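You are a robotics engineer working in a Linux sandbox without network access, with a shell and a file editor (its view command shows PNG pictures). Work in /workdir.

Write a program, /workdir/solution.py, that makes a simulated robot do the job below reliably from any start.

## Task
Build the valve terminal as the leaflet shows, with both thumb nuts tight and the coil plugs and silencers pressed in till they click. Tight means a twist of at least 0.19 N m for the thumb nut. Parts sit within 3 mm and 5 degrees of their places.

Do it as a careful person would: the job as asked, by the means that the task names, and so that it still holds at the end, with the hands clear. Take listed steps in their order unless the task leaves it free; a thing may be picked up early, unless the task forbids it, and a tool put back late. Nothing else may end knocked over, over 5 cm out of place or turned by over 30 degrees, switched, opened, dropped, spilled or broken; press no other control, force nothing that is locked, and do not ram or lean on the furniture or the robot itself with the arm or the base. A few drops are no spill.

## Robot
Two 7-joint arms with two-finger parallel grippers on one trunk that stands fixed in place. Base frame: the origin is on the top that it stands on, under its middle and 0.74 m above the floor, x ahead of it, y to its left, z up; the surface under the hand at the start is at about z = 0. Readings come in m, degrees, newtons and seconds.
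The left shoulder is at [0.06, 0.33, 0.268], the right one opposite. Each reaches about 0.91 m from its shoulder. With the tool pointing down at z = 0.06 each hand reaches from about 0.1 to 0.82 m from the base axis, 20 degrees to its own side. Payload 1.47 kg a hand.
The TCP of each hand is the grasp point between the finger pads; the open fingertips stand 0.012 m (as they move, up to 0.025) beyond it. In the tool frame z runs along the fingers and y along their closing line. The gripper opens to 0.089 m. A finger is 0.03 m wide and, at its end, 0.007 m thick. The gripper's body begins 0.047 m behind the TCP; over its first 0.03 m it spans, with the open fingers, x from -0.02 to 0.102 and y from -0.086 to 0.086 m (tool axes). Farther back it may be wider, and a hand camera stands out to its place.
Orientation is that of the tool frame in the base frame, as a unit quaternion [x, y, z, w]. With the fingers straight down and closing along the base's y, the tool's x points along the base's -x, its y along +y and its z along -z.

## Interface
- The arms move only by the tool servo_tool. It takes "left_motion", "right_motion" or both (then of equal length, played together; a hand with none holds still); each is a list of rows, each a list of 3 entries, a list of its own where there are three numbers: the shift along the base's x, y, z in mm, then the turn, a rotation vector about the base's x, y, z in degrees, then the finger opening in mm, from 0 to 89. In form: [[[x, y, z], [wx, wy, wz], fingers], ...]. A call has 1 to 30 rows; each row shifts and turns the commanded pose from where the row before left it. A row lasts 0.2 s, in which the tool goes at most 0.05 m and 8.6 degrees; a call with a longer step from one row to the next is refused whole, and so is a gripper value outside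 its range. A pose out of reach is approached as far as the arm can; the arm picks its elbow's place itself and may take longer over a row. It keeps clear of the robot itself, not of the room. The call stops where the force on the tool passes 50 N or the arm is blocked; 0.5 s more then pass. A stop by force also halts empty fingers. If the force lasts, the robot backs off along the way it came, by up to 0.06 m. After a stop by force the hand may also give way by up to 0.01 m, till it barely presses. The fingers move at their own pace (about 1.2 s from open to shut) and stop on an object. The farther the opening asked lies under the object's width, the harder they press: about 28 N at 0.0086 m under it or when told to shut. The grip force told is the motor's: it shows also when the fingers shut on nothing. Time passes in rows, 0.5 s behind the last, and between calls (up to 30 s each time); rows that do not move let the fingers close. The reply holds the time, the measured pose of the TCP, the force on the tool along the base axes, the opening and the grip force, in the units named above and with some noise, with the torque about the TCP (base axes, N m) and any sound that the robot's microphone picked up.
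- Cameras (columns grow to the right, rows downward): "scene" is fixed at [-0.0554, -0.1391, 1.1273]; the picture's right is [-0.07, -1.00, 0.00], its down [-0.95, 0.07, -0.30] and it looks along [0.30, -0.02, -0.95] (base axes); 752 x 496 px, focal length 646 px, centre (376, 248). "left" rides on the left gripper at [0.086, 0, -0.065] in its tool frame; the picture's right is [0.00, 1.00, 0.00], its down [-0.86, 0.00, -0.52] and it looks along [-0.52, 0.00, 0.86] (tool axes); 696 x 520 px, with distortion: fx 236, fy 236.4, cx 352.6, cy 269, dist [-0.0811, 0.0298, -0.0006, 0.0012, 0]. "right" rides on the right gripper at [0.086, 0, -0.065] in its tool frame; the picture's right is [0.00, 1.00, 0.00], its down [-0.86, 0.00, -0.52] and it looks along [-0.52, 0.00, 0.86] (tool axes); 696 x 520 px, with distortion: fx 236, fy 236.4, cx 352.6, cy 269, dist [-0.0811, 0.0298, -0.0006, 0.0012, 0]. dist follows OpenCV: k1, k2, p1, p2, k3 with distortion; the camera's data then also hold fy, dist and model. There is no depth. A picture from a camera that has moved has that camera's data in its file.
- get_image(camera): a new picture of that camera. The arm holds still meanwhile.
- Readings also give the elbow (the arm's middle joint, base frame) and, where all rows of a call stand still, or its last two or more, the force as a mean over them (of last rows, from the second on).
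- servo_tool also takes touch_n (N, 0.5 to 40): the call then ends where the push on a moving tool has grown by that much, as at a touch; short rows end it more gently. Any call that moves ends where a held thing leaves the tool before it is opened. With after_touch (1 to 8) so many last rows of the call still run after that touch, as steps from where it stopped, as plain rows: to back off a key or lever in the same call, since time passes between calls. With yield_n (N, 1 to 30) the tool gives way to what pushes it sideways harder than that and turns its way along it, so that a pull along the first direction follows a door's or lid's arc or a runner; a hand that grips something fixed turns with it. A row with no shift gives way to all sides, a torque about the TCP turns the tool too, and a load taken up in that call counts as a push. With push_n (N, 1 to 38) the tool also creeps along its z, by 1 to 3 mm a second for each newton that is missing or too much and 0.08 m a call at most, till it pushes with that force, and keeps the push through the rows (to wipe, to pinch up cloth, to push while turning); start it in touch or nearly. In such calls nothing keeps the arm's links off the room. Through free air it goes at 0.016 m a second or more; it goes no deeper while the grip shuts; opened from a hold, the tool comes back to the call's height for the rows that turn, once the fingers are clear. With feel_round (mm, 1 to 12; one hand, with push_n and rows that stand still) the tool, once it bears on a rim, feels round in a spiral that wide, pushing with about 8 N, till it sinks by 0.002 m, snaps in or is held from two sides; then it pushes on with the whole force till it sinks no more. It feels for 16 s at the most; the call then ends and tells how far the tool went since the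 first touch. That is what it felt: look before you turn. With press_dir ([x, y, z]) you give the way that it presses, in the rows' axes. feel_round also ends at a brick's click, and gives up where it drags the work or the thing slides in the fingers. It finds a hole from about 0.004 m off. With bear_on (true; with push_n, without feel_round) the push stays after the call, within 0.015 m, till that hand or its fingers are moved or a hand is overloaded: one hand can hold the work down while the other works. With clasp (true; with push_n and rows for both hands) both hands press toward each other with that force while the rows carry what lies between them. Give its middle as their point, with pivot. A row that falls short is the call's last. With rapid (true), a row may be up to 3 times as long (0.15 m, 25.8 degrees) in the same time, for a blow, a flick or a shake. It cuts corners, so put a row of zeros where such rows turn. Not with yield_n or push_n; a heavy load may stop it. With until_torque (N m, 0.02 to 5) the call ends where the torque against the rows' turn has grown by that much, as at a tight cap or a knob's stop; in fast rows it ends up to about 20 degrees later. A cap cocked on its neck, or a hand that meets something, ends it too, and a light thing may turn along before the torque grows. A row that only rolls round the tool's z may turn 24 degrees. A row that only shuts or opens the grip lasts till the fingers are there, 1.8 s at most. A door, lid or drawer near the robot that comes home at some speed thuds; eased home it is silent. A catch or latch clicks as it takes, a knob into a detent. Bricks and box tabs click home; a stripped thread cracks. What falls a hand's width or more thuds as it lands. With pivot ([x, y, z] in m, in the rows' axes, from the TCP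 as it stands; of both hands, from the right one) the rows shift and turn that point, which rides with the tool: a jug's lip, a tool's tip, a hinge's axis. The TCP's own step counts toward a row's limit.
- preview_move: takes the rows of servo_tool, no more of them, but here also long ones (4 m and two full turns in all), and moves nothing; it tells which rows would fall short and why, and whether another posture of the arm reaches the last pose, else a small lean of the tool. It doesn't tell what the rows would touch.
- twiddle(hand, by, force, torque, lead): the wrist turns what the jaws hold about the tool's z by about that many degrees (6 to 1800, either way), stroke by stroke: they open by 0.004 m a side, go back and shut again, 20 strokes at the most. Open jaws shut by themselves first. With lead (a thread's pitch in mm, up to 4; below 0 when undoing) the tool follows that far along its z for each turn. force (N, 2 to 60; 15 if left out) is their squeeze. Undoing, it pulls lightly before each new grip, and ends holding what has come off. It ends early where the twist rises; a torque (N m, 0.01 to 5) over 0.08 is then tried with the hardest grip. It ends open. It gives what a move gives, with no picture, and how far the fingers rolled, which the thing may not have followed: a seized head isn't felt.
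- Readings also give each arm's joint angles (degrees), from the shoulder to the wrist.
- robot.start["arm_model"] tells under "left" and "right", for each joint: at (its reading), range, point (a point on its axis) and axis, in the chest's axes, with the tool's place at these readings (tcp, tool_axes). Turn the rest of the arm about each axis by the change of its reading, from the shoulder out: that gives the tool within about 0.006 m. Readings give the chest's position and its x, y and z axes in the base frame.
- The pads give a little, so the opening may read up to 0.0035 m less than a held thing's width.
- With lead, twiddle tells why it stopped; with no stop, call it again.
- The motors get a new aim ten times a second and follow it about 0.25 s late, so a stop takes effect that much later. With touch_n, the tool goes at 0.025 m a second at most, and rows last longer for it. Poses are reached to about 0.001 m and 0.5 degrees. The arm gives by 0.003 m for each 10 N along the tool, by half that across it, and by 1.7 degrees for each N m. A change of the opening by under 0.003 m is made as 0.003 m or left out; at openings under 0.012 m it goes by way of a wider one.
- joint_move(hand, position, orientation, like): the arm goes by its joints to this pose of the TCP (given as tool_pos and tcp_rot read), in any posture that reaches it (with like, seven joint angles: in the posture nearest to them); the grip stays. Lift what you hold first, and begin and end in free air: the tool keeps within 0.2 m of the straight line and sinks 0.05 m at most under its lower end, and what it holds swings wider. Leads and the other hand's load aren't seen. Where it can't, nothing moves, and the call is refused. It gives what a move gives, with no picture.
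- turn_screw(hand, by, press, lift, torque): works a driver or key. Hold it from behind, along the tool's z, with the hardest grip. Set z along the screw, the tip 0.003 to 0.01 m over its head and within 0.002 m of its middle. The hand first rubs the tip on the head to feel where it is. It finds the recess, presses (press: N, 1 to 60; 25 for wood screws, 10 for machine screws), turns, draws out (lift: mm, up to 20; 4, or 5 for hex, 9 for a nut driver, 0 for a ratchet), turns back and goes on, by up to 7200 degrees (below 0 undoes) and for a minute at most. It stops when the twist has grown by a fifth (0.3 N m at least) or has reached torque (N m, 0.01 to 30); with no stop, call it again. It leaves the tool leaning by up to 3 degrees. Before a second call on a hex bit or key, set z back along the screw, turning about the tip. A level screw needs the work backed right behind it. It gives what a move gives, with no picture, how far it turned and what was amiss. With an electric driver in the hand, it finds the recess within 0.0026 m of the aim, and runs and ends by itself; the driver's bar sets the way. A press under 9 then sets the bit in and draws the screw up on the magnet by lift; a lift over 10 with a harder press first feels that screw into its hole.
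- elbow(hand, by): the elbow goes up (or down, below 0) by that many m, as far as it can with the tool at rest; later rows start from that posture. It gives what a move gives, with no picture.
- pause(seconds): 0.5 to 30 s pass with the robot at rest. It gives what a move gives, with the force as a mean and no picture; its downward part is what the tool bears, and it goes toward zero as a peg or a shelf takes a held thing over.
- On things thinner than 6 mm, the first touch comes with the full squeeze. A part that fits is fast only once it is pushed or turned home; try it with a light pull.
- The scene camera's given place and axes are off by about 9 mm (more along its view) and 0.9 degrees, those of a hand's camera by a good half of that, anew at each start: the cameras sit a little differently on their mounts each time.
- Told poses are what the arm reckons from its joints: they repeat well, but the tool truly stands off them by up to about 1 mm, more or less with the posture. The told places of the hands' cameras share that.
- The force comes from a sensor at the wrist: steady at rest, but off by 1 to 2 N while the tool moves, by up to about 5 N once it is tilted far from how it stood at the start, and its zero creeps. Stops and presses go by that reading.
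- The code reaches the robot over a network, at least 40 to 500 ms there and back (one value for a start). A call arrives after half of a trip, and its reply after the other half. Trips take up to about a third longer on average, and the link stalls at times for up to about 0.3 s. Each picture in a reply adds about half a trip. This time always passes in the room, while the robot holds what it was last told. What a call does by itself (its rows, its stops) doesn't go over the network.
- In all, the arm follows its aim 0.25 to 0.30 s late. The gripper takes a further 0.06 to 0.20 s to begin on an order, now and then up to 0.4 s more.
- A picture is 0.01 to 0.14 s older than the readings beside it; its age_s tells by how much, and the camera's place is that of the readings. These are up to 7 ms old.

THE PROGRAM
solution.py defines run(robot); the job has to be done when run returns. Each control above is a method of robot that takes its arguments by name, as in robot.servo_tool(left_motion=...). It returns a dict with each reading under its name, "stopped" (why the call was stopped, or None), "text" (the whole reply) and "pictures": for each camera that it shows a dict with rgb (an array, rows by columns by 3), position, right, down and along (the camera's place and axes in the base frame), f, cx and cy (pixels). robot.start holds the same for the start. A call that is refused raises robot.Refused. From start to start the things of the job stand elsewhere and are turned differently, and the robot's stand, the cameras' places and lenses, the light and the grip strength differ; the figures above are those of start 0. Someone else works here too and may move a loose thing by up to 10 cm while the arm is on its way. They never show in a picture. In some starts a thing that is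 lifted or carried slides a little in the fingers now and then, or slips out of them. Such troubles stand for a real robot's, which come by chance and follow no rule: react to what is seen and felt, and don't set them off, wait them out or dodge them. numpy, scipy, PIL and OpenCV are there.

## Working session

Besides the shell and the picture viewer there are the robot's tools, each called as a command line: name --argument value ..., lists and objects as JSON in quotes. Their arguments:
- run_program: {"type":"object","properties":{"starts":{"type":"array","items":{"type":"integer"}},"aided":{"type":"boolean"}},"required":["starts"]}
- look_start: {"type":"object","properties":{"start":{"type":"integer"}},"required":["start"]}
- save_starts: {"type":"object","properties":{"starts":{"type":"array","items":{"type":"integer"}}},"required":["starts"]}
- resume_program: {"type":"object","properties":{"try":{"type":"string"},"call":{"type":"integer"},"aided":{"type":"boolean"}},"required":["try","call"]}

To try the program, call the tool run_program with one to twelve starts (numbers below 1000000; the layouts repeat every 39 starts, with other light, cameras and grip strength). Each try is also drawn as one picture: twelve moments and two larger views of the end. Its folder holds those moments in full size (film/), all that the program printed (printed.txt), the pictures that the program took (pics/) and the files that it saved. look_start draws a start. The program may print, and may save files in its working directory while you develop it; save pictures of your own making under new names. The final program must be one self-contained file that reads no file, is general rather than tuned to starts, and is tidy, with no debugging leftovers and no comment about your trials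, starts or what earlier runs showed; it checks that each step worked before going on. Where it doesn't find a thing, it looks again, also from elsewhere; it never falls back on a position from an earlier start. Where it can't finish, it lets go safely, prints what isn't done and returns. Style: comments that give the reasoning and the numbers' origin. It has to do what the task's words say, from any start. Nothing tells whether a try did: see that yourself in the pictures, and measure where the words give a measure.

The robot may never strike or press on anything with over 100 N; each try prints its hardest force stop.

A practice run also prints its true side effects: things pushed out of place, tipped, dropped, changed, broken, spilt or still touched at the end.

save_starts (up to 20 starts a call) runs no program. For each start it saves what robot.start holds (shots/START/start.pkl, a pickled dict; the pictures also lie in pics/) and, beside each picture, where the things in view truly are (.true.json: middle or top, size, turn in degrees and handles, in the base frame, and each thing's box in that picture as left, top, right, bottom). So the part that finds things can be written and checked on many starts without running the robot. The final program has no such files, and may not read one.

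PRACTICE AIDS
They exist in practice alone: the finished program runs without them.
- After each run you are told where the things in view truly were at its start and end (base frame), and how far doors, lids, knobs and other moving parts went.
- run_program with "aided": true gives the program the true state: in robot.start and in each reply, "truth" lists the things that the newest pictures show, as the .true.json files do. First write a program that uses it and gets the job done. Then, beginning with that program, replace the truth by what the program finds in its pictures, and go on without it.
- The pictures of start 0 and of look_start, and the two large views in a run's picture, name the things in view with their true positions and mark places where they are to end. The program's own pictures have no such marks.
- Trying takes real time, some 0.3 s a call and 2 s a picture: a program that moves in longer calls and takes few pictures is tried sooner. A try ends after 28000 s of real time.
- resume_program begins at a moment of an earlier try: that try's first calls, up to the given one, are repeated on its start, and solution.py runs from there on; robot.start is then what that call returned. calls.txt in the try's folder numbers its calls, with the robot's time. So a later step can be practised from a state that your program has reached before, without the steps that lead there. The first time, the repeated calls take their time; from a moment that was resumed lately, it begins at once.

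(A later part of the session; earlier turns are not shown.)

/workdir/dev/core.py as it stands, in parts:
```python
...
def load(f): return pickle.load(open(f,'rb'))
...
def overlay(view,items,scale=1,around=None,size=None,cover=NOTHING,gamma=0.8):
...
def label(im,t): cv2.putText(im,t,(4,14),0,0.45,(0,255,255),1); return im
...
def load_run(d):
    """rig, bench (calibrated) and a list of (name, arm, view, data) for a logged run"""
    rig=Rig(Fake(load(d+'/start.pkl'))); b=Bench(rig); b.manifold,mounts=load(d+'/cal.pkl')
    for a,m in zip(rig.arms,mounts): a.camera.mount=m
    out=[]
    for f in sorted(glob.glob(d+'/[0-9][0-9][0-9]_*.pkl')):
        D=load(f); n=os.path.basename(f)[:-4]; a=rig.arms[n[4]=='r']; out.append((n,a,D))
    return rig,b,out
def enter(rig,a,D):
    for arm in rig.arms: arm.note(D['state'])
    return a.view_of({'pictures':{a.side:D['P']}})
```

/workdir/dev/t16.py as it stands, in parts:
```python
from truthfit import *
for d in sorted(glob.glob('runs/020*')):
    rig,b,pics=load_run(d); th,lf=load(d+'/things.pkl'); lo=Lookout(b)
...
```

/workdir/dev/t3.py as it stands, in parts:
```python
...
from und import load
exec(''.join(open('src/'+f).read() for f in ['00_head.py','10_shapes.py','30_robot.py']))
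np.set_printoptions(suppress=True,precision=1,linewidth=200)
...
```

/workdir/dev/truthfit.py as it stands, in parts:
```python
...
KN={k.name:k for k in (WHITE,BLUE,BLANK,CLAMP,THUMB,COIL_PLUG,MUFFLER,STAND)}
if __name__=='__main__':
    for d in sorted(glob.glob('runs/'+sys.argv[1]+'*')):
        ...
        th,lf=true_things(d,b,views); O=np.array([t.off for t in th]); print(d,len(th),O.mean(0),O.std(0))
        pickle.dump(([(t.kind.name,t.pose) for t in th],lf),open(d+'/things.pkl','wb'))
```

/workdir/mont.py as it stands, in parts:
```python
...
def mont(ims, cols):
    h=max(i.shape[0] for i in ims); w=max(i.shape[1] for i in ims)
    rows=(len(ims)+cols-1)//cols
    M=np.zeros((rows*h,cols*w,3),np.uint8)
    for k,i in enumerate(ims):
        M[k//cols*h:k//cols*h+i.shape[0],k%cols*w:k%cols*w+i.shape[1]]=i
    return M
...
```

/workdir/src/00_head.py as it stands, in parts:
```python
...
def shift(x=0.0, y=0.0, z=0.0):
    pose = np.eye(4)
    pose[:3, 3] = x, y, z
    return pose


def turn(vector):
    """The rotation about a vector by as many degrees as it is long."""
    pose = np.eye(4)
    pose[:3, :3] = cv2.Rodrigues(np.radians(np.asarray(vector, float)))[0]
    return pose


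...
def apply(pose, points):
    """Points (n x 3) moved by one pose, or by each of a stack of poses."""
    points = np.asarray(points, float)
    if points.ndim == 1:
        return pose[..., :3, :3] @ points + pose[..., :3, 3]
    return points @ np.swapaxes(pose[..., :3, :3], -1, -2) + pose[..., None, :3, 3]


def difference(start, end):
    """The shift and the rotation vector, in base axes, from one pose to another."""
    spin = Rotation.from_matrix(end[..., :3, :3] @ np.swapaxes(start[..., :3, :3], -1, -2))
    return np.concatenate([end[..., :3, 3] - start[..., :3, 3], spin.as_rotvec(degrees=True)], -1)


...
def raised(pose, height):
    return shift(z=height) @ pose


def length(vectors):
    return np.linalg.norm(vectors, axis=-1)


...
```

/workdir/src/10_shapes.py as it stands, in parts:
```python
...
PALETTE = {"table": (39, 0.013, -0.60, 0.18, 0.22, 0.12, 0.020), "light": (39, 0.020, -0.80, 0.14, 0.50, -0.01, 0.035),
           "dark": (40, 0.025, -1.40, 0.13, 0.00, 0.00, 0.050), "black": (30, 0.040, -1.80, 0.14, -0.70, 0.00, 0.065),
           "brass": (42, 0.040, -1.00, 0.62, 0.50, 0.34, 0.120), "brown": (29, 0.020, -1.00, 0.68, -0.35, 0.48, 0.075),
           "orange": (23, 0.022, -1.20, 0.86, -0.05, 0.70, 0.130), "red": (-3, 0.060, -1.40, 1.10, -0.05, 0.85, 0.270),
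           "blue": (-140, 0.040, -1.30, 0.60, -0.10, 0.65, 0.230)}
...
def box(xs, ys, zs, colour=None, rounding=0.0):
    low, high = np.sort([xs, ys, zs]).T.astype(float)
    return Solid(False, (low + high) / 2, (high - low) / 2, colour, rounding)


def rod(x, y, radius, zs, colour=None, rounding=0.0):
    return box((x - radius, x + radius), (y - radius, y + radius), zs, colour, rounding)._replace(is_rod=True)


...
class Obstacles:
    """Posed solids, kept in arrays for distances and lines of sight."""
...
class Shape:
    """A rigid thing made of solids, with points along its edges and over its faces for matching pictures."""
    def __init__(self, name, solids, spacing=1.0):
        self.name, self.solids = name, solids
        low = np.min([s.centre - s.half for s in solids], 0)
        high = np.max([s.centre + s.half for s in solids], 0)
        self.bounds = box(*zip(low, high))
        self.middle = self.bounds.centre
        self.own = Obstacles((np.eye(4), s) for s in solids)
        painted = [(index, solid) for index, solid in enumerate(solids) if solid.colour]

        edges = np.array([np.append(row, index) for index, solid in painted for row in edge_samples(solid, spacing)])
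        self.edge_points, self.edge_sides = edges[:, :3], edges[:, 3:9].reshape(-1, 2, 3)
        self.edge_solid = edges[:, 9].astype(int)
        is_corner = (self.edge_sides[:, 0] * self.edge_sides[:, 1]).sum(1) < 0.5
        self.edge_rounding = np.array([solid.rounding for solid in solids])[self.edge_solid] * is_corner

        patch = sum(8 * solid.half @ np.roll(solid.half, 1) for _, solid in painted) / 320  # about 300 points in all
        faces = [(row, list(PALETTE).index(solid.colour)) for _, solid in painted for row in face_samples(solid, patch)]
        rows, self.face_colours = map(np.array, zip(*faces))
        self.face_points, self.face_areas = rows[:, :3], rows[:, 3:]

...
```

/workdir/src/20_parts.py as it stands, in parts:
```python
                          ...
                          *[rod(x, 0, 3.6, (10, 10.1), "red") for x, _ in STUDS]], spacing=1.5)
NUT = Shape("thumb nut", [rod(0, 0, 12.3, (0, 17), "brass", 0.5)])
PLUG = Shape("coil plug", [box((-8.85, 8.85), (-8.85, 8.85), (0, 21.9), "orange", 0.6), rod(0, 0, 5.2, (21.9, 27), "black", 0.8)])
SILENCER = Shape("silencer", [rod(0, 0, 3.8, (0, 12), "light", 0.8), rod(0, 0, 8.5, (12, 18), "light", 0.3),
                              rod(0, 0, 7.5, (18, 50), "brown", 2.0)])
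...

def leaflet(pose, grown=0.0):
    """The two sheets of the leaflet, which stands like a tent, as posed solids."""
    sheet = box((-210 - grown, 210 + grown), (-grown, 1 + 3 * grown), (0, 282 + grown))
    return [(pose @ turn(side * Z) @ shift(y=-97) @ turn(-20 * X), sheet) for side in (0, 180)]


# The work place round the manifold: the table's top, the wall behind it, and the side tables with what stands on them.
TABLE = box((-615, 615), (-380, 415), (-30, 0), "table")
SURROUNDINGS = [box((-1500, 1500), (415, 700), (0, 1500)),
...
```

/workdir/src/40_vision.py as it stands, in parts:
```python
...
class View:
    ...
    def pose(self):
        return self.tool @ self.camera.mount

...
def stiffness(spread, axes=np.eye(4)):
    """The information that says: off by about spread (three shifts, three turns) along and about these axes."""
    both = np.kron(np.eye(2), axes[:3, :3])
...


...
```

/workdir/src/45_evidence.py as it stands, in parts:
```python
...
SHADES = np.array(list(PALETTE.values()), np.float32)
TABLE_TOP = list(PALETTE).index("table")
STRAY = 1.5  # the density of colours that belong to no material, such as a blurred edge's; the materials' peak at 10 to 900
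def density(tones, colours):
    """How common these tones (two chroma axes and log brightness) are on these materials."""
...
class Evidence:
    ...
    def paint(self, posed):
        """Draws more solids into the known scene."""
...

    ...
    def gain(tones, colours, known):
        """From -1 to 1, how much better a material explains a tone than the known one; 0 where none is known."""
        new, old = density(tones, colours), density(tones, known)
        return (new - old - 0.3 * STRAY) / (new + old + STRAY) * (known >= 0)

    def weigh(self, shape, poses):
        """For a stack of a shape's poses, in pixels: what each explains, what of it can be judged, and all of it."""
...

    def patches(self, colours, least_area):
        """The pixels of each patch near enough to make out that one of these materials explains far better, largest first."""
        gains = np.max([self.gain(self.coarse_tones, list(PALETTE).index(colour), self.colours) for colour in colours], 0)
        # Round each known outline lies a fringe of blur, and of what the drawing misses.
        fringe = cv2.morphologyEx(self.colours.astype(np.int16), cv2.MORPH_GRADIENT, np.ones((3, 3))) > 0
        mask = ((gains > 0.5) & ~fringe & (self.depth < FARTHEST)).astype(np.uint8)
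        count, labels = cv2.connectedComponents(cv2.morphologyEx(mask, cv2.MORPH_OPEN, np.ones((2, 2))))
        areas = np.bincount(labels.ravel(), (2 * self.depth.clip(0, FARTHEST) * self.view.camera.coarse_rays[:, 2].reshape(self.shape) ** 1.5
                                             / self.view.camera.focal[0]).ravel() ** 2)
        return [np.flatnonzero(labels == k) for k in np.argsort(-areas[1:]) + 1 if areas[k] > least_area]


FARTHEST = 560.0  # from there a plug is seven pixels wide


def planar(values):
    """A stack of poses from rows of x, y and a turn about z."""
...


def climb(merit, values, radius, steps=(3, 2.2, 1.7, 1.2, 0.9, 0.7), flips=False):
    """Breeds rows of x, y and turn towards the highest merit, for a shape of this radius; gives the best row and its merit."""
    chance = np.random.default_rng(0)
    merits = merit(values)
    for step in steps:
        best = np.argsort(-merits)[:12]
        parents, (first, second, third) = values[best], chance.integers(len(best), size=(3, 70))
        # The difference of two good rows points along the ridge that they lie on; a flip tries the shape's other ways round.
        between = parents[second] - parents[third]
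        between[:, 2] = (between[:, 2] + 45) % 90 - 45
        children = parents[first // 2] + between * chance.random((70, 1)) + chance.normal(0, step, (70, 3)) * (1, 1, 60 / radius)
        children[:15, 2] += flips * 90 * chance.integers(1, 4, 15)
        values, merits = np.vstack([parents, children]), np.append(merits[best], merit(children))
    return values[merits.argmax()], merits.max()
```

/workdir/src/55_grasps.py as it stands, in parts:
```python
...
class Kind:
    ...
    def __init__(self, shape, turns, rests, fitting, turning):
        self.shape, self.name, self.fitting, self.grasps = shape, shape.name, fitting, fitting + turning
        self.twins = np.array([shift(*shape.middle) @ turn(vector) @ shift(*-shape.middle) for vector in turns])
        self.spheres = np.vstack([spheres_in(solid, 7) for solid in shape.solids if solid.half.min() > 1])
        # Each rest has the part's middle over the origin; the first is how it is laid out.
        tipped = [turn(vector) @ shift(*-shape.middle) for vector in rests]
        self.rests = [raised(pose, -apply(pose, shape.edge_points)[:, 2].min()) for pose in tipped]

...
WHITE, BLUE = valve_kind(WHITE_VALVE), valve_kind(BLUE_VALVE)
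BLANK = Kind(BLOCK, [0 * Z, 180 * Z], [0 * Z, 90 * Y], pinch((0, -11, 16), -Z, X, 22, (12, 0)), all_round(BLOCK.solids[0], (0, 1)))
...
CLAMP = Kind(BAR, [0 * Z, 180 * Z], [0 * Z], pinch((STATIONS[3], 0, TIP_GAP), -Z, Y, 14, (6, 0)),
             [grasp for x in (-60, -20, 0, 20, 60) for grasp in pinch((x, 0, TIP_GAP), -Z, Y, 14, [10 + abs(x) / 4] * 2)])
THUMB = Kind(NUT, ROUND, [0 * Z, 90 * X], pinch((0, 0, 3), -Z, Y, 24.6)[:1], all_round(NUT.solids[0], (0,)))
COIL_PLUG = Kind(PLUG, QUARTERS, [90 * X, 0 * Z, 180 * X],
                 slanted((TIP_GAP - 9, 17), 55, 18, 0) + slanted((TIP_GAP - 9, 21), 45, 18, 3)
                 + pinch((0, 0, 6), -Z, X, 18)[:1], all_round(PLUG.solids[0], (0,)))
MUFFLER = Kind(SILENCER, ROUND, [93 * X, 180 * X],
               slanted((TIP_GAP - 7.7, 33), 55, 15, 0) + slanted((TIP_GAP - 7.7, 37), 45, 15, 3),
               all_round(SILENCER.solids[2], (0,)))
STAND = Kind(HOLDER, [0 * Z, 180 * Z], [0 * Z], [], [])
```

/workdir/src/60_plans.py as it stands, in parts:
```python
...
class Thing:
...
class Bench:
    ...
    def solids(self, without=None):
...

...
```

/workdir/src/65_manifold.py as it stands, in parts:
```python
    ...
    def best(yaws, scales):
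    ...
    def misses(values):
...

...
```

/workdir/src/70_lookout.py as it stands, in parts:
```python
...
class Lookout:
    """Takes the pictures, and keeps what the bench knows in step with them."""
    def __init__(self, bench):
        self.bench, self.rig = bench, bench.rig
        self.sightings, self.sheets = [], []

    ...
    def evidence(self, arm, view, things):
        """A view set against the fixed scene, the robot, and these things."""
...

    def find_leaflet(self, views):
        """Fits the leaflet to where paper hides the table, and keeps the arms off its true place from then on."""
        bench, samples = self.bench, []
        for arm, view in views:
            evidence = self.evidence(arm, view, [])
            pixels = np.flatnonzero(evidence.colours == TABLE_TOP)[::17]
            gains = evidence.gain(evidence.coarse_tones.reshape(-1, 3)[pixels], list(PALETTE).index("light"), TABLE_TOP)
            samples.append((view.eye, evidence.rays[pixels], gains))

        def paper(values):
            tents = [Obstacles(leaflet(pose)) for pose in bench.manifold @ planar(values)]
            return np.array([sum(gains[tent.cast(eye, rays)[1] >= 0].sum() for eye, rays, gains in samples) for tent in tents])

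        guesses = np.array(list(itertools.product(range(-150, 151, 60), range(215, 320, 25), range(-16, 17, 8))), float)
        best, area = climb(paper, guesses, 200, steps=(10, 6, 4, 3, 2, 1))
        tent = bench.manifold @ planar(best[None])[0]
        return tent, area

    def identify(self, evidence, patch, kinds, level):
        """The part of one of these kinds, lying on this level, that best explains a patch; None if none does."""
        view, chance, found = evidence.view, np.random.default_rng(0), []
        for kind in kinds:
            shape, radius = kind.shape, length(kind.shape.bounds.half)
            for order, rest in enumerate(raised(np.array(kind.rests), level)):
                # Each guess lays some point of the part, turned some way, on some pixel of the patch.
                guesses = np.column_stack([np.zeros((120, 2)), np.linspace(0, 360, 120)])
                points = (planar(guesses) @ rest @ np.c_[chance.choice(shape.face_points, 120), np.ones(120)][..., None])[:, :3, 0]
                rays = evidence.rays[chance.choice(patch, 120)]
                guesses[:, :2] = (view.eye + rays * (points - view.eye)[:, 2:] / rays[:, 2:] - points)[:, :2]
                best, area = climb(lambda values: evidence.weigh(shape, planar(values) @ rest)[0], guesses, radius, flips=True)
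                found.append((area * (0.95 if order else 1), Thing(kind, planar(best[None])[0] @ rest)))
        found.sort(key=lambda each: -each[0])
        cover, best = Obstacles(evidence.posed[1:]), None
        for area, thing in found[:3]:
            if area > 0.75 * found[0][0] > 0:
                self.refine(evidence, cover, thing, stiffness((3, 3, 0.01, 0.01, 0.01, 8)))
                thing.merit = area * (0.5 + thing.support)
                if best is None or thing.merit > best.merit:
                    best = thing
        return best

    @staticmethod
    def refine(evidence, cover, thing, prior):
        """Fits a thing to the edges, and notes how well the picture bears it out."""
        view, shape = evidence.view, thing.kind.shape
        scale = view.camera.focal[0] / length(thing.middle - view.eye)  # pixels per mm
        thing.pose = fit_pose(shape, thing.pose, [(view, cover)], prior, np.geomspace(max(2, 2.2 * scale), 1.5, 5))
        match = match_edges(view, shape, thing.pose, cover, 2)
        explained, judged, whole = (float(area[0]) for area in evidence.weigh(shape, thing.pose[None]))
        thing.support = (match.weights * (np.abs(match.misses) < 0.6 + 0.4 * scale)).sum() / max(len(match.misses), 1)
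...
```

```bash
cd /workdir; sed -i 's/shift(y=-97) @ turn(-20 \* X), sheet/shift(y=-99.5) @ turn(-20 * X), sheet/' src/20_parts.py
cat > dev/ed.py <<'EOF'
def sub(f, old, new):
    f='/workdir/src/'+f if '/' not in f else f
    s=open(f).read(); assert s.count(old)==1,(f,old[:80],s.count(old)); open(f,'w').write(s.replace(old,new))
def between(f, a, b, new):
    f='/workdir/src/'+f if '/' not in f else f
    s=open(f).read(); i=s.index(a); j=s.index(b,i+1) if b else len(s); open(f,'w').write(s[:i]+new+s[j:])
EOF
python - <<'EOF'
import sys; sys.path.insert(0,'dev')
from ed import *
between('45_evidence.py','    def patches(','FARTHEST = ','''    def patches(self, colours, least_area):
        """The pixels of each patch on the table that one of these materials explains far better, largest first."""
        near = (self.colours == TABLE_TOP) & (self.depth < FARTHEST)
        # Round each known outline lies a fringe of blur, and of what the drawing misses.
        near = cv2.erode(near.astype(np.uint8), np.ones((3, 3))) > 0
        mask = np.zeros(self.shape, np.uint8)
        mask[near] = np.max([self.gain(self.coarse_tones[near], list(PALETTE).index(colour), TABLE_TOP) for colour in colours], 0) > 0.5
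        count, labels = cv2.connectedComponents(cv2.morphologyEx(mask, cv2.MORPH_OPEN, np.ones((2, 2))))
        camera = self.view.camera
        sides = 2 * self.depth.ravel().clip(0, FARTHEST) * camera.coarse_rays[:, 2] ** 1.5 / camera.focal[0]
        areas = np.bincount(labels.ravel(), sides ** 2)
        return [np.flatnonzero(labels == k) for k in np.argsort(-areas[1:]) + 1 if areas[k] > least_area]


''')
sub('70_lookout.py','''        tent = bench.manifold @ planar(best[None])[0]
        return tent, area
''','''        tent = bench.manifold @ planar(best[None])[0]
        return tent, area
''')
EOF
cat > dev/t18.py <<'EOF'
from truthfit import *
SEEDS = [(["red"], [CLAMP], 150), (["blue"], [BLUE], 60), (["light", "dark", "black"], [WHITE, BLANK, STAND], 150), (["orange", "brown", "brass"], [COIL_PLUG, MUFFLER, THUMB], 50)]
def err(t,T):
    c=[(length(t.middle-u.middle),k) for k,u in enumerate(T)]; d,k=min(c); u=T[k]
    if u.kind is not t.kind: return d,999,u
    return d,length(difference(np.broadcast_to(t.pose,u.kind.twins.shape),u.pose@u.kind.twins)[:,3:]).min(),u
if __name__=='__main__':
  rows=[]
  for d in sorted(glob.glob('runs/020*'))[int(sys.argv[1])::2]:
    rig,b,pics=load_run(d); th,lf=load(d+'/things.pkl'); lo=Lookout(b); T=[Thing(KN[k],p) for k,p in th]
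    lo.sheets=leaflet(shift(1000*lf[0]['centre'][0],1000*lf[0]['centre'][1])@turn(lf[0]['yaw']*Z),6)
    for n,a,D in pics:
        v=enter(rig,a,D); t0=time.time(); ev=lo.evidence(a,v,[]); k=0
        for cols,kinds,least in SEEDS:
            tried=np.zeros(len(ev.rays),bool)
            for _ in range(12):
                ps=[p for p in ev.patches(cols,least) if tried[p].mean()<0.5]
                if not ps: break
                p=ps[0]; tried[p]=True; t=lo.identify(ev,p,kinds,0); k+=1
                if t is None: continue
                e,ang,u=err(t,T); sc=v.camera.focal[0]/length(t.middle-v.eye)
                ok=t.fit>0.3 and t.support>0.3
                rows.append(dict(d=d,n=n,kind=t.kind.name,true=u.kind.name,e=e,ang=ang,fit=t.fit,sup=t.support,share=t.share,scale=sc,pose=t.pose,npx=len(p),ok=ok))
                if ok: ev.paint([(t.pose,s) for s in t.kind.shape.solids])
        print(d[-7:],n,k,round(time.time()-t0,1),end=' | ',flush=True)
  pickle.dump(rows,open(f'dev/rows{sys.argv[1]}.pkl','wb'))
EOF
export OMP_NUM_THREADS=1 OPENBLAS_NUM_THREADS=1; time (python dev/t18.py 0 & python dev/t18.py 1 >/dev/null; wait)
```

```text
_start0 001_r 9 3.6 | _start0 002_r 11 3.4 | _start0 003_r 10 3.5 | _start0 004_r 10 2.8 | _start0 005_l 9 2.3 | _start0 006_l 10 2.8 | _start0 007_l 10 3.3 | _start0 008_l 3 1.2 | _start0 009_l 4 1.8 | _start0 010_l 5 1.8 | _start0 011_l 7 2.4 | _start0 012_r 6 1.8 | _start0 013_r 2 0.6 | _start0 014_r 12 4.3 | _start0 015_r 7 2.1 | _start0 016_r 6 2.0 | start16 001_r 5 1.5 | start16 002_r 7 2.3 | start16 003_r 11 3.7 | start16 004_r 7 2.3 | start16 005_l 5 1.6 | start16 006_l 11 3.5 | start16 007_l 9 2.9 | start16 008_l 7 2.2 | start16 009_l 8 2.4 | start16 010_r 1 0.4 | start16 011_r 8 2.6 | start16 012_r 9 2.7 | start16 013_r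 12 3.7 | start16 014_r 9 2.7 | start16 015_r 6 1.7 | start16 016_r 3 1.1 | start16 017_r 11 3.4 | _start4 001_r 12 4.0 | _start4 002_r 12 3.8 | _start4 003_r 12 3.6 | _start4 004_r 11 3.0 | _start4 005_l 10 3.2 | _start4 006_l 11 3.7 | _start4 007_l 8 2.5 | _start4 008_l 10 3.4 | _start4 009_l 7 2.3 | _start4 010_l 10 2.4 | _start4 011_l 10 2.7 | _start4 012_l 11 3.2 | _start4 013_r 10 2.9 | _start4 014_r 9 3.3 | _start4 015_r 11 4.0 | _start4 016_r 10 3.2 | _start4 017_r 10 4.6 | _start4 018_r 9 3.9 | 
real	2m21.888s
user	4m12.331s
sys	0m2.181s
```

```bash
cd /workdir; cat > dev/t19.py <<'EOF'
from truthfit import *
R=load('dev/rows0.pkl')+load('dev/rows1.pkl')
for k in KN:
    r=[x for x in R if x['kind']==k]
    g=[x for x in r if x['e']<4 and x['ang']<15]; w=[x for x in r if not(x['e']<4 and x['ang']<15) and x['e']<20 and x['ang']<999]; o=[x for x in r if x['e']<25 and x['ang']==999]; f=[x for x in r if x not in g+w+o] if 0 else [x for x in r if not any(x is y for y in g+w+o)]
    pc=lambda L,key,q=(2,10,50,90): np.percentile([x[key] for x in L],q) if L else ''
    print(k,'good',len(g),'fit',pc(g,'fit'),'sup',pc(g,'sup'),'e',pc(g,'e',(50,90)),'ang',pc(g,'ang',(50,90)))
    for nm,L in (('wrongpose',w),('wrongkind',o),('false',f)):
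        L2=[x for x in L if x['ok']]
        print('    ',nm,len(L),'accepted',len(L2),' '.join('[%s %s f%.2f s%.2f sh%.2f sc%.2f%s]'%(x['d'][14:],x['n'],x['fit'],x['sup'],x['share'],x['scale'],' '+x['true'][:7] if nm=='wrongkind' else ' e%.0f a%.0f'%(x['e'],x['ang'])) for x in sorted(L2,key=lambda x:-x['scale']*x['share']**2)[:6]))
EOF
python dev/t19.py
```

```text
white valve good 73 fit [0.47 0.54 0.74 0.81] sup [0.52 0.6  0.78 0.93] e [1.38 3.03] ang [0.46 3.5 ]
     wrongpose 11 accepted 10 [4 002_r f0.64 s0.36 sh0.84 sc0.74 e2 a15] [5 007_l f0.68 s0.71 sh0.78 sc0.59 e5 a0] [4 012_l f0.71 s0.51 sh0.54 sc1.12 e4 a0] [2 007_l f0.73 s0.56 sh0.69 sc0.45 e15 a57] [4 003_r f0.77 s0.82 sh0.67 sc0.44 e5 a0] [16 016_r f0.84 s0.67 sh0.55 sc0.63 e1 a176]
     wrongkind 9 accepted 3 [2 008_l f0.54 s0.74 sh0.58 sc1.02 blue va] [5 015_r f0.63 s0.58 sh0.23 sc0.57 silence] [16 009_l f0.56 s0.98 sh0.12 sc0.57 silence]
     false 40 accepted 18 [16 008_l f0.73 s0.50 sh0.95 sc0.62 e26 a90] [5 012_l f0.73 s0.63 sh0.70 sc0.69 e24 a90] [4 011_l f0.59 s0.75 sh0.71 sc0.65 e23 a86] [5 004_r f0.36 s0.65 sh0.71 sc0.61 e23 a91] [15 003_r f0.34 s0.84 sh0.55 sc0.81 e83 a999] [2 018_r f0.46 s0.55 sh0.49 sc0.47 e31 a999]
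blue valve good 78 fit [0.21 0.34 0.58 0.67] sup [0.53 0.73 0.92 0.98] e [1.27 2.95] ang [0.41 1.87]
     wrongpose 10 accepted 9 [5 012_l f0.38 s0.87 sh1.00 sc0.58 e6 a0] [15 012_l f0.51 s0.61 sh0.93 sc0.47 e4 a34] [5 003_r f0.37 s0.45 sh0.78 sc0.64 e18 a143] [2 017_r f0.74 s0.40 sh0.40 sc1.29 e4 a14] [5 013_l f0.37 s0.68 sh0.48 sc0.74 e5 a1] [4 007_l f0.74 s0.72 sh0.45 sc0.57 e7 a16]
     wrongkind 0 accepted 0 
     false 5 accepted 4 [15 005_l f0.58 s0.97 sh0.26 sc0.87 e25 a180] [0 009_l f0.72 s0.98 sh0.21 sc0.89 e26 a90] [16 017_r f0.55 s1.00 sh0.26 sc0.46 e24 a80] [4 002_r f0.68 s0.32 sh0.06 sc0.87 e26 a151]
blanking block good 40 fit [0.69 0.73 0.81 0.88] sup [0.89 0.98 1.   1.  ] e [0.99 2.61] ang [0.44 1.55]
     wrongpose 1 accepted 1 [15 009_l f0.78 s1.00 sh1.00 sc0.45 e5 a2]
     wrongkind 1 accepted 1 [15 001_r f0.61 s0.84 sh0.63 sc0.57 silence]
     false 4 accepted 1 [5 014_l f0.45 s0.41 sh0.31 sc0.99 e77 a4]
clamp bar good 56 fit [0.34 0.42 0.51 0.57] sup [0.49 0.56 0.97 1.  ] e [1.   2.38] ang [0.13 0.29]
     wrongpose 11 accepted 10 [2 016_r f0.53 s0.89 sh0.93 sc0.95 e8 a0] [4 008_l f0.43 s0.50 sh1.00 sc0.80 e8 a0] [5 007_l f0.49 s0.52 sh1.00 sc0.73 e5 a1] [0 013_r f0.32 s0.94 sh0.88 sc0.89 e6 a0] [16 001_r f0.50 s0.89 sh0.93 sc0.68 e5 a0] [5 006_l f0.41 s0.82 sh0.75 sc0.95 e6 a1]
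     wrongkind 0 accepted 0 
     false 6 accepted 5 [5 002_r f0.41 s0.66 sh0.78 sc0.89 e26 a0] [4 010_l f0.56 s0.60 sh0.76 sc0.79 e20 a0] [5 018_r f0.62 s0.77 sh1.00 sc0.42 e21 a0] [15 010_l f0.48 s0.83 sh0.56 sc0.47 e37 a0] [4 013_r f0.46 s0.34 sh0.11 sc0.50 e26 a999]
thumb nut good 69 fit [0.13 0.29 0.69 0.77] sup [0.44 0.53 0.7  0.85] e [1.34 3.51] ang [4.02 6.93]
     wrongpose 34 accepted 28 [2 006_l f0.68 s0.55 sh1.00 sc0.84 e4 a90] [5 007_l f0.65 s0.77 sh1.00 sc0.76 e7 a90] [2 012_l f0.60 s0.39 sh1.00 sc0.75 e5 a5] [2 001_r f0.71 s0.65 sh1.00 sc0.74 e4 a90] [5 014_l f0.67 s0.64 sh0.86 sc1.00 e4 a90] [4 014_r f0.66 s0.65 sh1.00 sc0.72 e6 a90]
     wrongkind 0 accepted 0 
     false 1 accepted 0 
coil plug good 125 fit [0.42 0.51 0.73 0.81] sup [0.72 0.83 0.95 1.  ] e [0.96 2.62] ang [0.79 2.73]
     wrongpose 43 accepted 43 [5 015_r f0.73 s0.86 sh1.00 sc1.21 e5 a179] [16 014_r f0.63 s0.88 sh1.00 sc0.98 e6 a180] [16 004_r f0.76 s0.81 sh1.00 sc0.85 e5 a90] [16 011_r f0.67 s0.52 sh1.00 sc0.85 e2 a20] [2 003_r f0.69 s0.81 sh1.00 sc0.78 e5 a179] [4 013_r f0.64 s0.88 sh1.00 sc0.74 e5 a180]
     wrongkind 0 accepted 0 
     false 2 accepted 0 
silencer good 67 fit [0.43 0.54 0.64 0.75] sup [0.44 0.51 0.62 0.76] e [1.32 2.73] ang [ 3.04 10.67]
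     wrongpose 30 accepted 28 [4 012_l f0.80 s0.43 sh0.93 sc1.40 e1 a37] [4 010_l f0.76 s0.67 sh0.96 sc0.99 e0 a42] [5 007_l f0.67 s0.60 sh1.00 sc0.86 e5 a0] [4 016_r f0.64 s0.45 sh0.94 sc0.97 e4 a35] [5 012_l f0.56 s0.63 sh1.00 sc0.81 e5 a0] [4 001_r f0.76 s0.42 sh0.87 sc0.93 e4 a33]
     wrongkind 2 accepted 1 [4 010_l f0.43 s0.40 sh1.00 sc1.55 thumb n]
     false 3 accepted 2 [4 008_l f0.95 s0.70 sh0.26 sc0.74 e22 a34] [15 001_r f0.68 s0.50 sh0.15 sc0.55 e21 a67]
silencer holder good 44 fit [0.47 0.55 0.74 0.85] sup [0.52 0.6  0.95 1.  ] e [1.2  2.96] ang [0.23 1.94]
     wrongpose 2 accepted 2 [4 001_r f0.65 s0.52 sh1.00 sc0.65 e7 a0] [16 017_r f0.59 s0.77 sh0.87 sc0.47 e9 a0]
     wrongkind 2 accepted 0 
     false 61 accepted 28 [15 013_l f0.97 s0.34 sh1.00 sc0.68 e75 a999] [16 015_r f0.97 s0.32 sh0.98 sc0.64 e159 a999] [5 011_l f0.94 s0.40 sh0.93 sc0.66 e251 a999] [16 013_r f0.97 s0.39 sh0.98 sc0.55 e149 a999] [0 015_r f0.98 s0.68 sh0.64 sc0.94 e173 a83] [5 018_r f0.96 s0.52 sh0.78 sc0.62 e81 a999]
```

```bash
cd /workdir; cat > dev/t20.py <<'EOF'
from truthfit import *
R=load('dev/rows0.pkl')+load('dev/rows1.pkl')
bad=[x for x in R if x['ok'] and not (x['e']<8 and x['ang']<15) and x['share']>0.5]
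ims=[]; runs={}
for k in KN:
    L=sorted([x for x in bad if x['kind']==k],key=lambda x:-x['scale']*x['share']**2)[:int(sys.argv[1])]
    for x in L:
        if x['d'] not in runs: runs[x['d']]=load_run(x['d'])
        rig,b,pics=runs[x['d']]; n,a,D=[p for p in pics if p[0]==x['n']][0]; v=enter(rig,a,D); K=KN[k]
        z=2 if k in('clamp bar','silencer holder','white valve','blue valve') else 4
        if k=='clamp bar': z=1
        im=overlay(v,[(K.shape,x['pose'])],z,apply(x['pose'],K.shape.middle),(240//z,240//z))
        ims.append(label(im,'%s %s %s %.2f %.2f'%(k[:5],x['d'][14:],x['n'],x['fit'],x['sup'])))
cv2.imwrite('v/a.png',mont(ims,7))
EOF
python dev/t20.py 7
```

```text
(no output)
```

View /workdir/v/a.png

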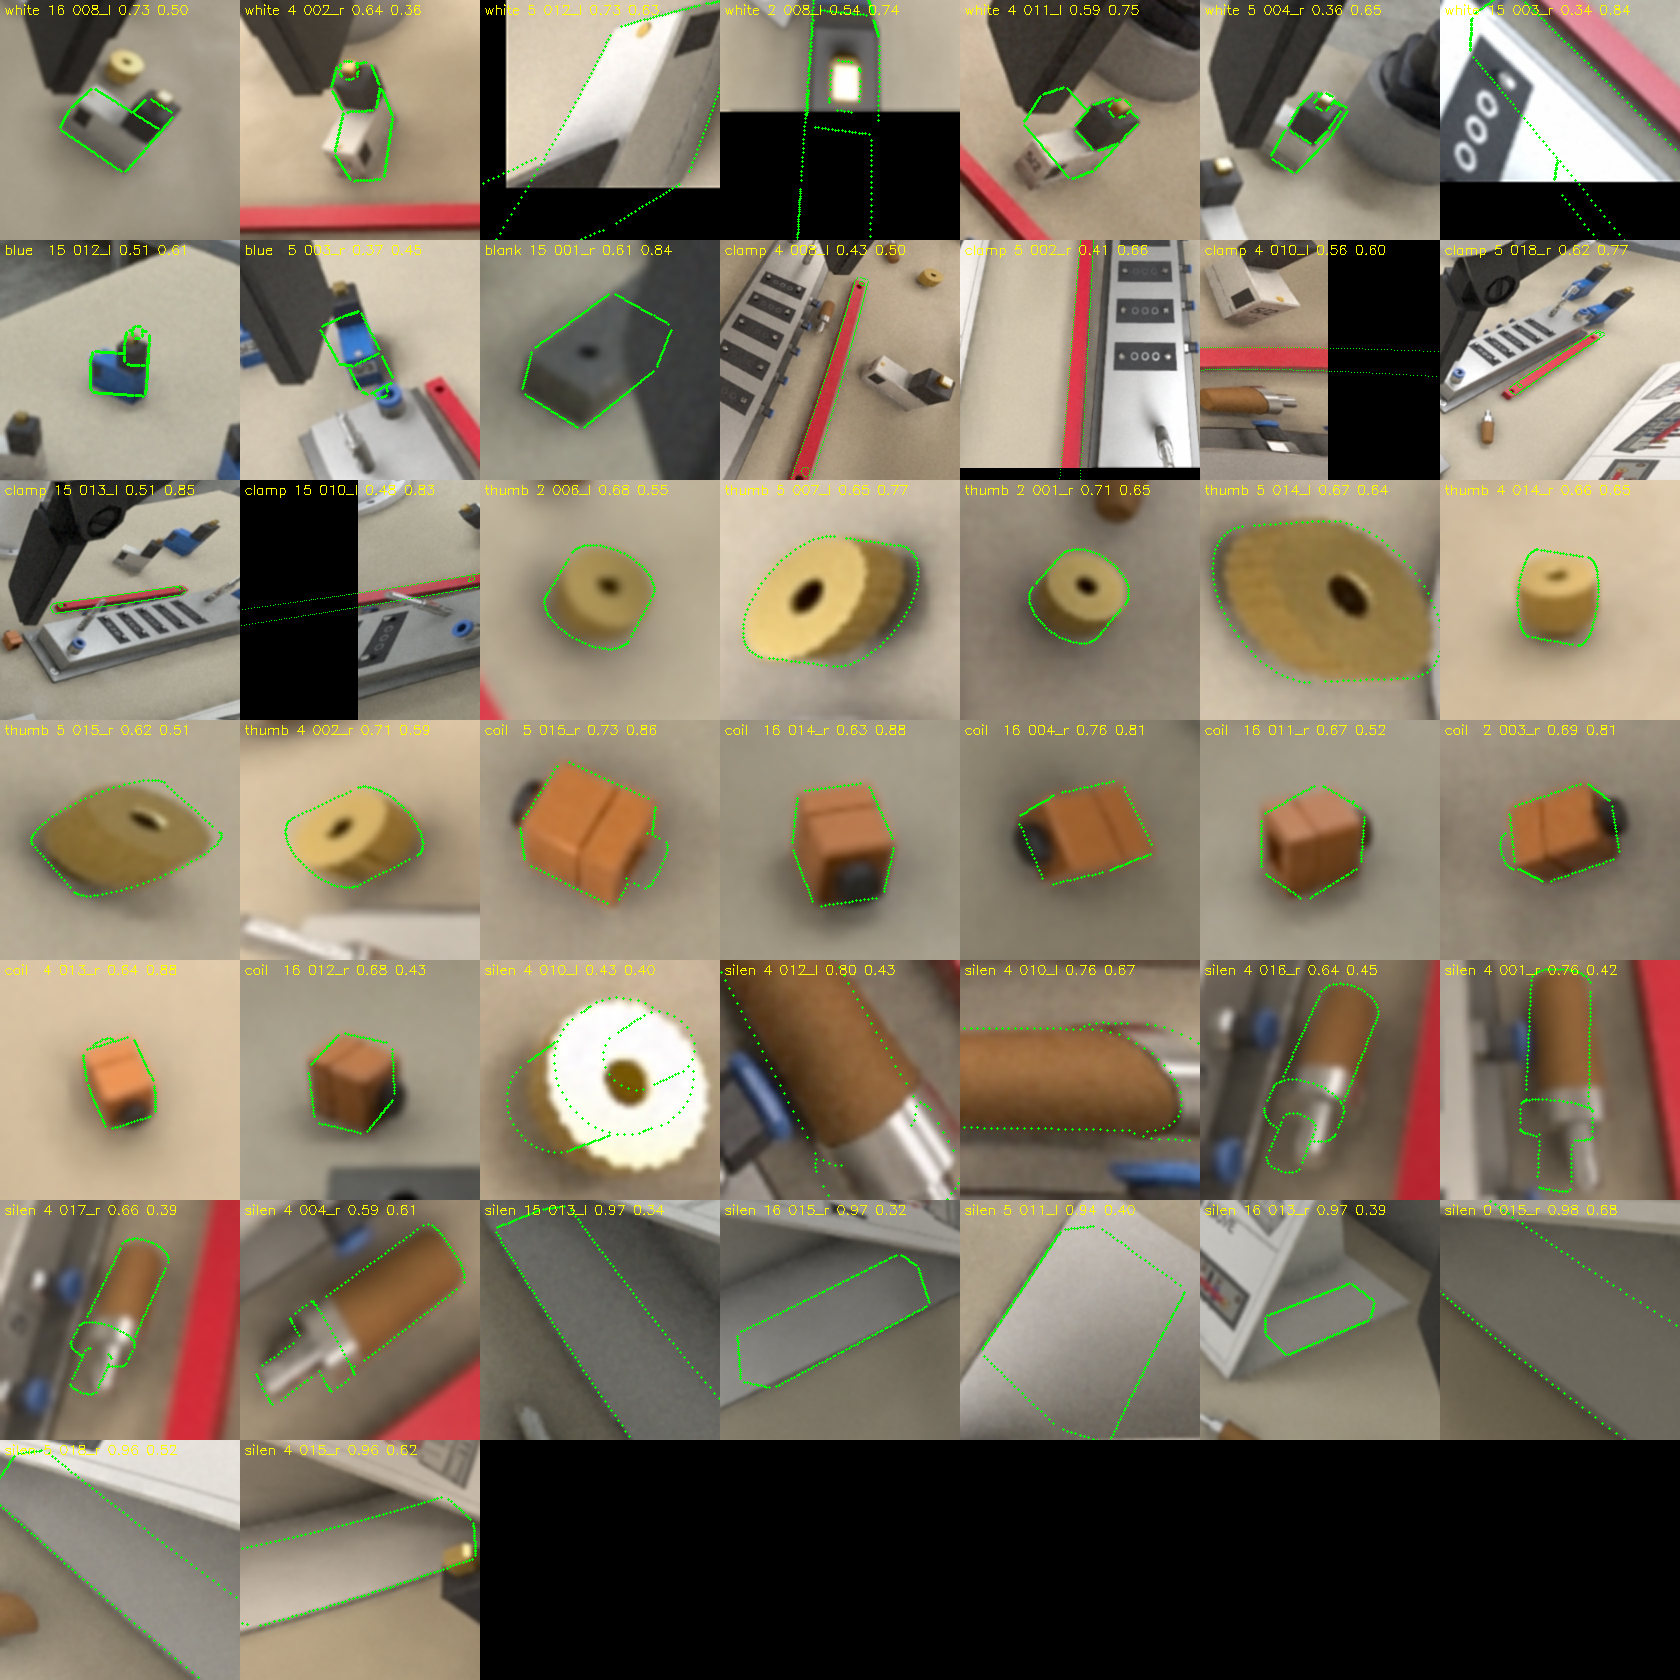

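```bash
cd /workdir; python - <<'EOF'
import sys; sys.path.insert(0,'dev')
from ed import *
between('20_parts.py','NUT = Shape','SILENCER = ','''NUT = Shape("thumb nut", [rod(0, 0, 12.3, (0, 17), "brass", 0.5), rod(0, 0, 3, (17, 17.1), "black"), rod(0, 0, 3, (-0.1, 0), "black")])
PLUG = Shape("coil plug", [box((-8.85, 8.85), (-8.85, 8.85), (0, 21.9), "orange", 0.6), rod(0, 0, 5.2, (21.9, 27), "black", 0.8)])
''')
between('20_parts.py','def leaflet(','# The work place','''def leaflet(pose, grown=0.0):
    """The leaflet, which stands like a tent with a floor, as posed solids."""
    sheet = box((-210 - grown, 210 + grown), (-grown, 1 + 3 * grown), (0, 282 + grown))
    floor = box((-210 - grown, 210 + grown), (-99.5, 99.5), (0, 1))
    return [(pose, floor)] + [(pose @ turn(side * Z) @ shift(y=-99.5) @ turn(-20 * X), sheet) for side in (0, 180)]


''')
sub('55_grasps.py','''        # Each rest has the part's middle over the origin; the first is how it is laid out.
        tipped = [turn(vector) @ shift(*-shape.middle) for vector in rests]''','''        # Each rest has the part's body over the origin; the first is how it is laid out.
        body = max(shape.solids, key=lambda solid: solid.half.prod())
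        tipped = [turn(vector) @ shift(*-body.centre) for vector in rests]''')
sub('10_shapes.py','/ 320  # about 300 points in all','/ 450  # about that many points in all')
between('45_evidence.py','def climb(',None,'''def climb(merit, values, half, steps=(3, 2.2, 1.7, 1.2, 0.9, 0.7), flips=False):
    """Breeds rows of x, y and turn towards the highest merit, for a shape of these half sizes; gives the best row and its merit."""
    chance = np.random.default_rng(0)
    merits, spread = merit(values), np.r_[np.sqrt(half[:2] / half[:2].min()), 60 / length(half)]
    for step in steps:
        best = np.argsort(-merits)[:12]
        parents, (first, second, third) = values[best], chance.integers(len(best), size=(3, 70))
        # The difference of two good rows points along the ridge that they lie on; a flip tries the shape's other ways round.
        between = parents[second] - parents[third]
        between[:, 2] = (between[:, 2] + 45) % 90 - 45
        children = parents[first // 2] + between * chance.random((70, 1))
        children += (planar(children)[:, :3, :3] @ chance.normal(0, step * spread, (70, 3))[..., None])[..., 0]
        if flips:
            children[:9] = np.repeat(parents[:3], 3, 0) + np.tile([90, 180, 270], 3)[:, None] * Z
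        values, merits = np.vstack([parents, children]), np.append(merits[best], merit(children))
    return values[merits.argmax()], merits.max()
''')
sub('70_lookout.py','climb(paper, guesses, 200, steps','climb(paper, guesses, np.array([210, 100]), steps')
sub('45_evidence.py','''        new, old = density(tones, colours), density(tones, known)
''','''        new, old = density(tones, colours), density(tones, known)
        new = new + 0.1 * density(tones, LIGHT) * (colours == BRASS) * (tones[..., 2] > 0.15)  # brass mirrors the lamp
''')
sub('45_evidence.py','TABLE_TOP = list(PALETTE).index("table")','TABLE_TOP, LIGHT, BRASS = (list(PALETTE).index(name) for name in ("table", "light", "brass"))')
sub('70_lookout.py','list(PALETTE).index("light"), TABLE_TOP','LIGHT, TABLE_TOP')
between('70_lookout.py','    def identify(','    @staticmethod','''    def identify(self, evidence, patch, kinds, level):
        """The part of one of these kinds, lying on this level, that best explains a patch; None if none does."""
        view, chance, found = evidence.view, np.random.default_rng(0), []
        for kind in kinds:
            shape = kind.shape
            for order, rest in enumerate(raised(np.array(kind.rests), level)):
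                likely = order == 0 or kind in self.upset
                # Each guess lays some point of the part, turned some way, on some pixel of the patch.
                count = 400 if likely else 120
                guesses = np.column_stack([np.zeros((count, 2)), np.linspace(0, 360, count)])
                points = (planar(guesses) @ rest @ np.c_[chance.choice(shape.face_points, count), np.ones(count)][..., None])[:, :3, 0]
                rays = evidence.rays[chance.choice(patch, count)]
                guesses[:, :2] = (view.eye + rays * (points - view.eye)[:, 2:] / rays[:, 2:] - points)[:, :2]
                best, area = climb(lambda values: evidence.weigh(shape, planar(values) @ rest)[0], guesses,
                                   np.abs(rest[:3, :3]) @ shape.bounds.half, flips=True)
                found.append((area * (1 if order == 0 else 0.95 if likely else 0.75), Thing(kind, planar(best[None])[0] @ rest)))
        found.sort(key=lambda each: -each[0])
        cover, best = Obstacles(evidence.posed[1:]), None
        for area, thing in found[:3]:
            if area > 0.7 * found[0][0] > 0:
                self.refine(evidence, cover, thing, stiffness((3, 3, 0.01, 0.01, 0.01, 8)))
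                thing.merit = area * (0.5 + thing.support)
                if best is None or thing.merit > best.merit:
                    best = thing
        return best

''')
sub('70_lookout.py','self.sightings, self.sheets = [], []','self.sightings, self.sheets, self.upset = [], [], set()')
from truthfit import *
R=load('dev/rows0.pkl')+load('dev/rows1.pkl')
for d in sorted(glob.glob('runs/020*')):
    th,lf=load(d+'/things.pkl'); out=[]
    for k,p in th:
        if k=='silencer':
            c=[x for x in R if x['d']==d and x['kind']==k and length(apply(x['pose'],SILENCER.middle)-apply(p,SILENCER.middle))<6 and x['ok'] and x['ang']<80]
            if c:
                x=max(c,key=lambda x:x['scale']*x['share']**2*x['sup']); print(d,x['ang'].round(),x['scale'].round(2),x['sup'].round(2)); p=x['pose'] if x['ang']>8 else p
        out.append((k,p))
    pickle.dump((out,lf),open(d+'/things.pkl','wb'))
EOF
sed -i "s/+0),6)/+0),6)/" dev/t18.py
export OMP_NUM_THREADS=1 OPENBLAS_NUM_THREADS=1; time (python dev/t18.py 0 >/dev/null & python dev/t18.py 1 >/dev/null; wait); python dev/t19.py | cut -c1-330; python dev/t20.py 5
```

```text
runs/020_start0 1.0 0.9 0.65
runs/020_start0 8.0 0.88 0.57
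runs/020_start15 16.0 0.54 0.69
runs/020_start16 4.0 1.31 0.54
runs/020_start16 2.0 1.05 0.62
runs/020_start2 8.0 1.32 0.53
runs/020_start2 0.0 0.64 0.77
runs/020_start4 12.0 1.35 0.69
runs/020_start4 42.0 0.99 0.67
runs/020_start5 1.0 0.71 0.59
runs/020_start5 0.0 0.86 0.6
white valve good 79 fit [0.47 0.53 0.76 0.83] sup [0.6  0.66 0.83 0.94] e [0.91 3.  ] ang [0.4  1.33]
     wrongpose 11 accepted 10 [0 016_r f0.84 s0.60 sh0.90 sc0.55 e4 a1] [5 007_l f0.69 s0.69 sh0.78 sc0.59 e4 a1] [4 003_r f0.83 s0.81 sh0.66 sc0.44 e5 a1] [16 016_r f0.86 s0.71 sh0.54 sc0.63 e1 a177] [15 006_l f0.69 s0.51 sh0.53 sc0.60 e5 a1] [0 011_l f0.81 s0.50 sh0.53 sc0.53 e14 a58]
     wrongkind 8 accepted 1 [2 008_l f0.43 s0.76 sh0.60 sc1.02 blue va]
     false 29 accepted 7 [4 011_l f0.56 s0.75 sh0.71 sc0.65 e23 a86] [5 004_r f0.40 s0.62 sh0.70 sc0.61 e23 a89] [16 015_r f0.41 s0.36 sh0.36 sc0.64 e36 a999] [15 003_r f0.61 s0.47 sh0.29 sc0.79 e88 a999] [5 015_r f0.47 s0.60 sh0.31 sc0.55 e30 a999] [16 003_r f0.40 s0.30 sh0.20 sc0.52 e27 a999]
blue valve good 82 fit [0.24 0.37 0.59 0.67] sup [0.6  0.79 0.93 0.99] e [1.24 3.33] ang [0.3 1.1]
     wrongpose 4 accepted 4 [5 012_l f0.39 s0.90 sh0.99 sc0.58 e5 a0] [15 012_l f0.58 s0.90 sh0.98 sc0.47 e4 a0] [5 013_l f0.37 s0.53 sh0.49 sc0.74 e4 a1] [0 009_l f0.73 s0.98 sh0.20 sc0.97 e0 a180]
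     wrongkind 0 accepted 0 
     false 4 accepted 4 [2 009_l f0.57 s1.00 sh0.30 sc0.48 e28 a90] [2 010_l f0.55 s1.00 sh0.22 sc0.78 e26 a180] [16 017_r f0.66 s1.00 sh0.26 sc0.47 e26 a85] [4 002_r f0.64 s0.94 sh0.01 sc0.87 e31 a154]
blanking block good 40 fit [0.71 0.75 0.82 0.88] sup [0.76 0.95 1.   1.  ] e [1.12 2.2 ] ang [0.48 1.54]
     wrongpose 1 accepted 1 [15 009_l f0.76 s1.00 sh1.00 sc0.45 e4 a1]
     wrongkind 0 accepted 0 
     false 4 accepted 1 [5 014_l f0.52 s0.34 sh0.30 sc0.99 e77 a1]
clamp bar good 66 fit [0.32 0.41 0.51 0.57] sup [0.48 0.6  0.95 1.  ] e [1.17 3.06] ang [0.13 0.31]
     wrongpose 4 accepted 4 [4 011_l f0.42 s0.88 sh1.00 sc0.72 e5 a0] [15 013_l f0.50 s0.86 sh0.65 sc0.44 e12 a0] [2 014_l f0.53 s0.47 sh0.27 sc0.79 e6 a3] [15 011_l f0.62 s0.64 sh0.19 sc0.65 e4 a0]
     wrongkind 0 accepted 0 
     false 3 accepted 2 [16 007_l f0.36 s0.84 sh0.64 sc0.54 e116 a0] [2 015_r f0.51 s0.32 sh0.15 sc0.49 e61 a27]
thumb nut good 76 fit [0.17 0.29 0.65 0.72] sup [0.4  0.5  0.72 0.83] e [1.03 3.53] ang [3.07 6.38]
     wrongpose 29 accepted 27 [4 004_r f0.65 s0.48 sh1.00 sc0.85 e4 a7] [15 004_l f0.68 s0.40 sh1.00 sc0.74 e5 a4] [4 016_r f0.61 s0.39 sh1.00 sc0.73 e6 a2] [4 014_r f0.63 s0.47 sh1.00 sc0.70 e6 a3] [2 006_l f0.69 s0.54 sh1.00 sc0.69 e5 a0] [15 003_r f0.70 s0.56 sh1.00 sc0.69 e4 a1]
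     wrongkind 0 accepted 0 
     false 1 accepted 0 
coil plug good 141 fit [0.4  0.54 0.72 0.81] sup [0.71 0.83 0.95 1.  ] e [0.99 2.7 ] ang [0.9  2.01]
     wrongpose 27 accepted 27 [16 009_l f0.71 s0.72 sh1.00 sc0.71 e5 a180] [5 014_l f0.83 s0.95 sh1.00 sc0.66 e5 a1] [2 001_r f0.52 s0.99 sh1.00 sc0.62 e5 a179] [2 013_l f0.56 s0.97 sh1.00 sc0.60 e7 a176] [4 001_r f0.52 s0.75 sh1.00 sc0.57 e7 a90] [16 009_l f0.66 s0.55 sh1.00 sc0.55 e4 a115]
     wrongkind 0 accepted 0 
     false 2 accepted 0 
silencer good 80 fit [0.36 0.49 0.64 0.74] sup [0.39 0.48 0.64 0.78] e [1.75 3.37] ang [2.02 6.42]
     wrongpose 19 accepted 17 [5 007_l f0.70 s0.60 sh1.00 sc0.86 e5 a0] [4 017_r f0.65 s0.44 sh0.98 sc0.74 e4 a4] [4 001_r f0.66 s0.53 sh1.00 sc0.69 e5 a2] [4 016_r f0.69 s0.67 sh1.00 sc0.66 e6 a1] [5 009_l f0.46 s0.53 sh1.00 sc0.65 e6 a2] [4 017_r f0.64 s0.60 sh1.00 sc0.58 e5 a1]
     wrongkind 0 accepted 0 
     false 1 accepted 1 [4 008_l f0.83 s0.63 sh0.31 sc0.74 e22 a82]
silencer holder good 47 fit [0.28 0.55 0.75 0.85] sup [0.52 0.65 0.97 1.  ] e [1.22 2.09] ang [0.22 1.12]
     wrongpose 4 accepted 4 [16 017_r f0.58 s0.77 sh0.88 sc0.47 e9 a0] [5 012_l f0.51 s0.52 sh0.44 sc0.63 e6 a5] [2 018_r f0.57 s0.39 sh0.40 sc0.45 e12 a18] [16 009_l f0.71 s0.63 sh0.11 sc0.55 e16 a23]
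     wrongkind 2 accepted 0 
     false 41 accepted 14 [4 018_r f0.87 s0.36 sh0.63 sc0.74 e26 a1] [2 004_r f0.31 s0.69 sh0.56 sc0.91 e80 a999] [4 012_l f0.39 s0.43 sh0.29 sc1.48 e35 a999] [4 014_r f0.48 s0.36 sh0.32 sc1.08 e36 a999] [5 016_r f0.33 s0.33 sh0.38 sc0.55 e83 a999] [5 013_l f0.36 s0.90 sh0.23 sc1.27 e60 a999]
real	3m37.516s
user	6m17.089s
sys	0m2.677s
```

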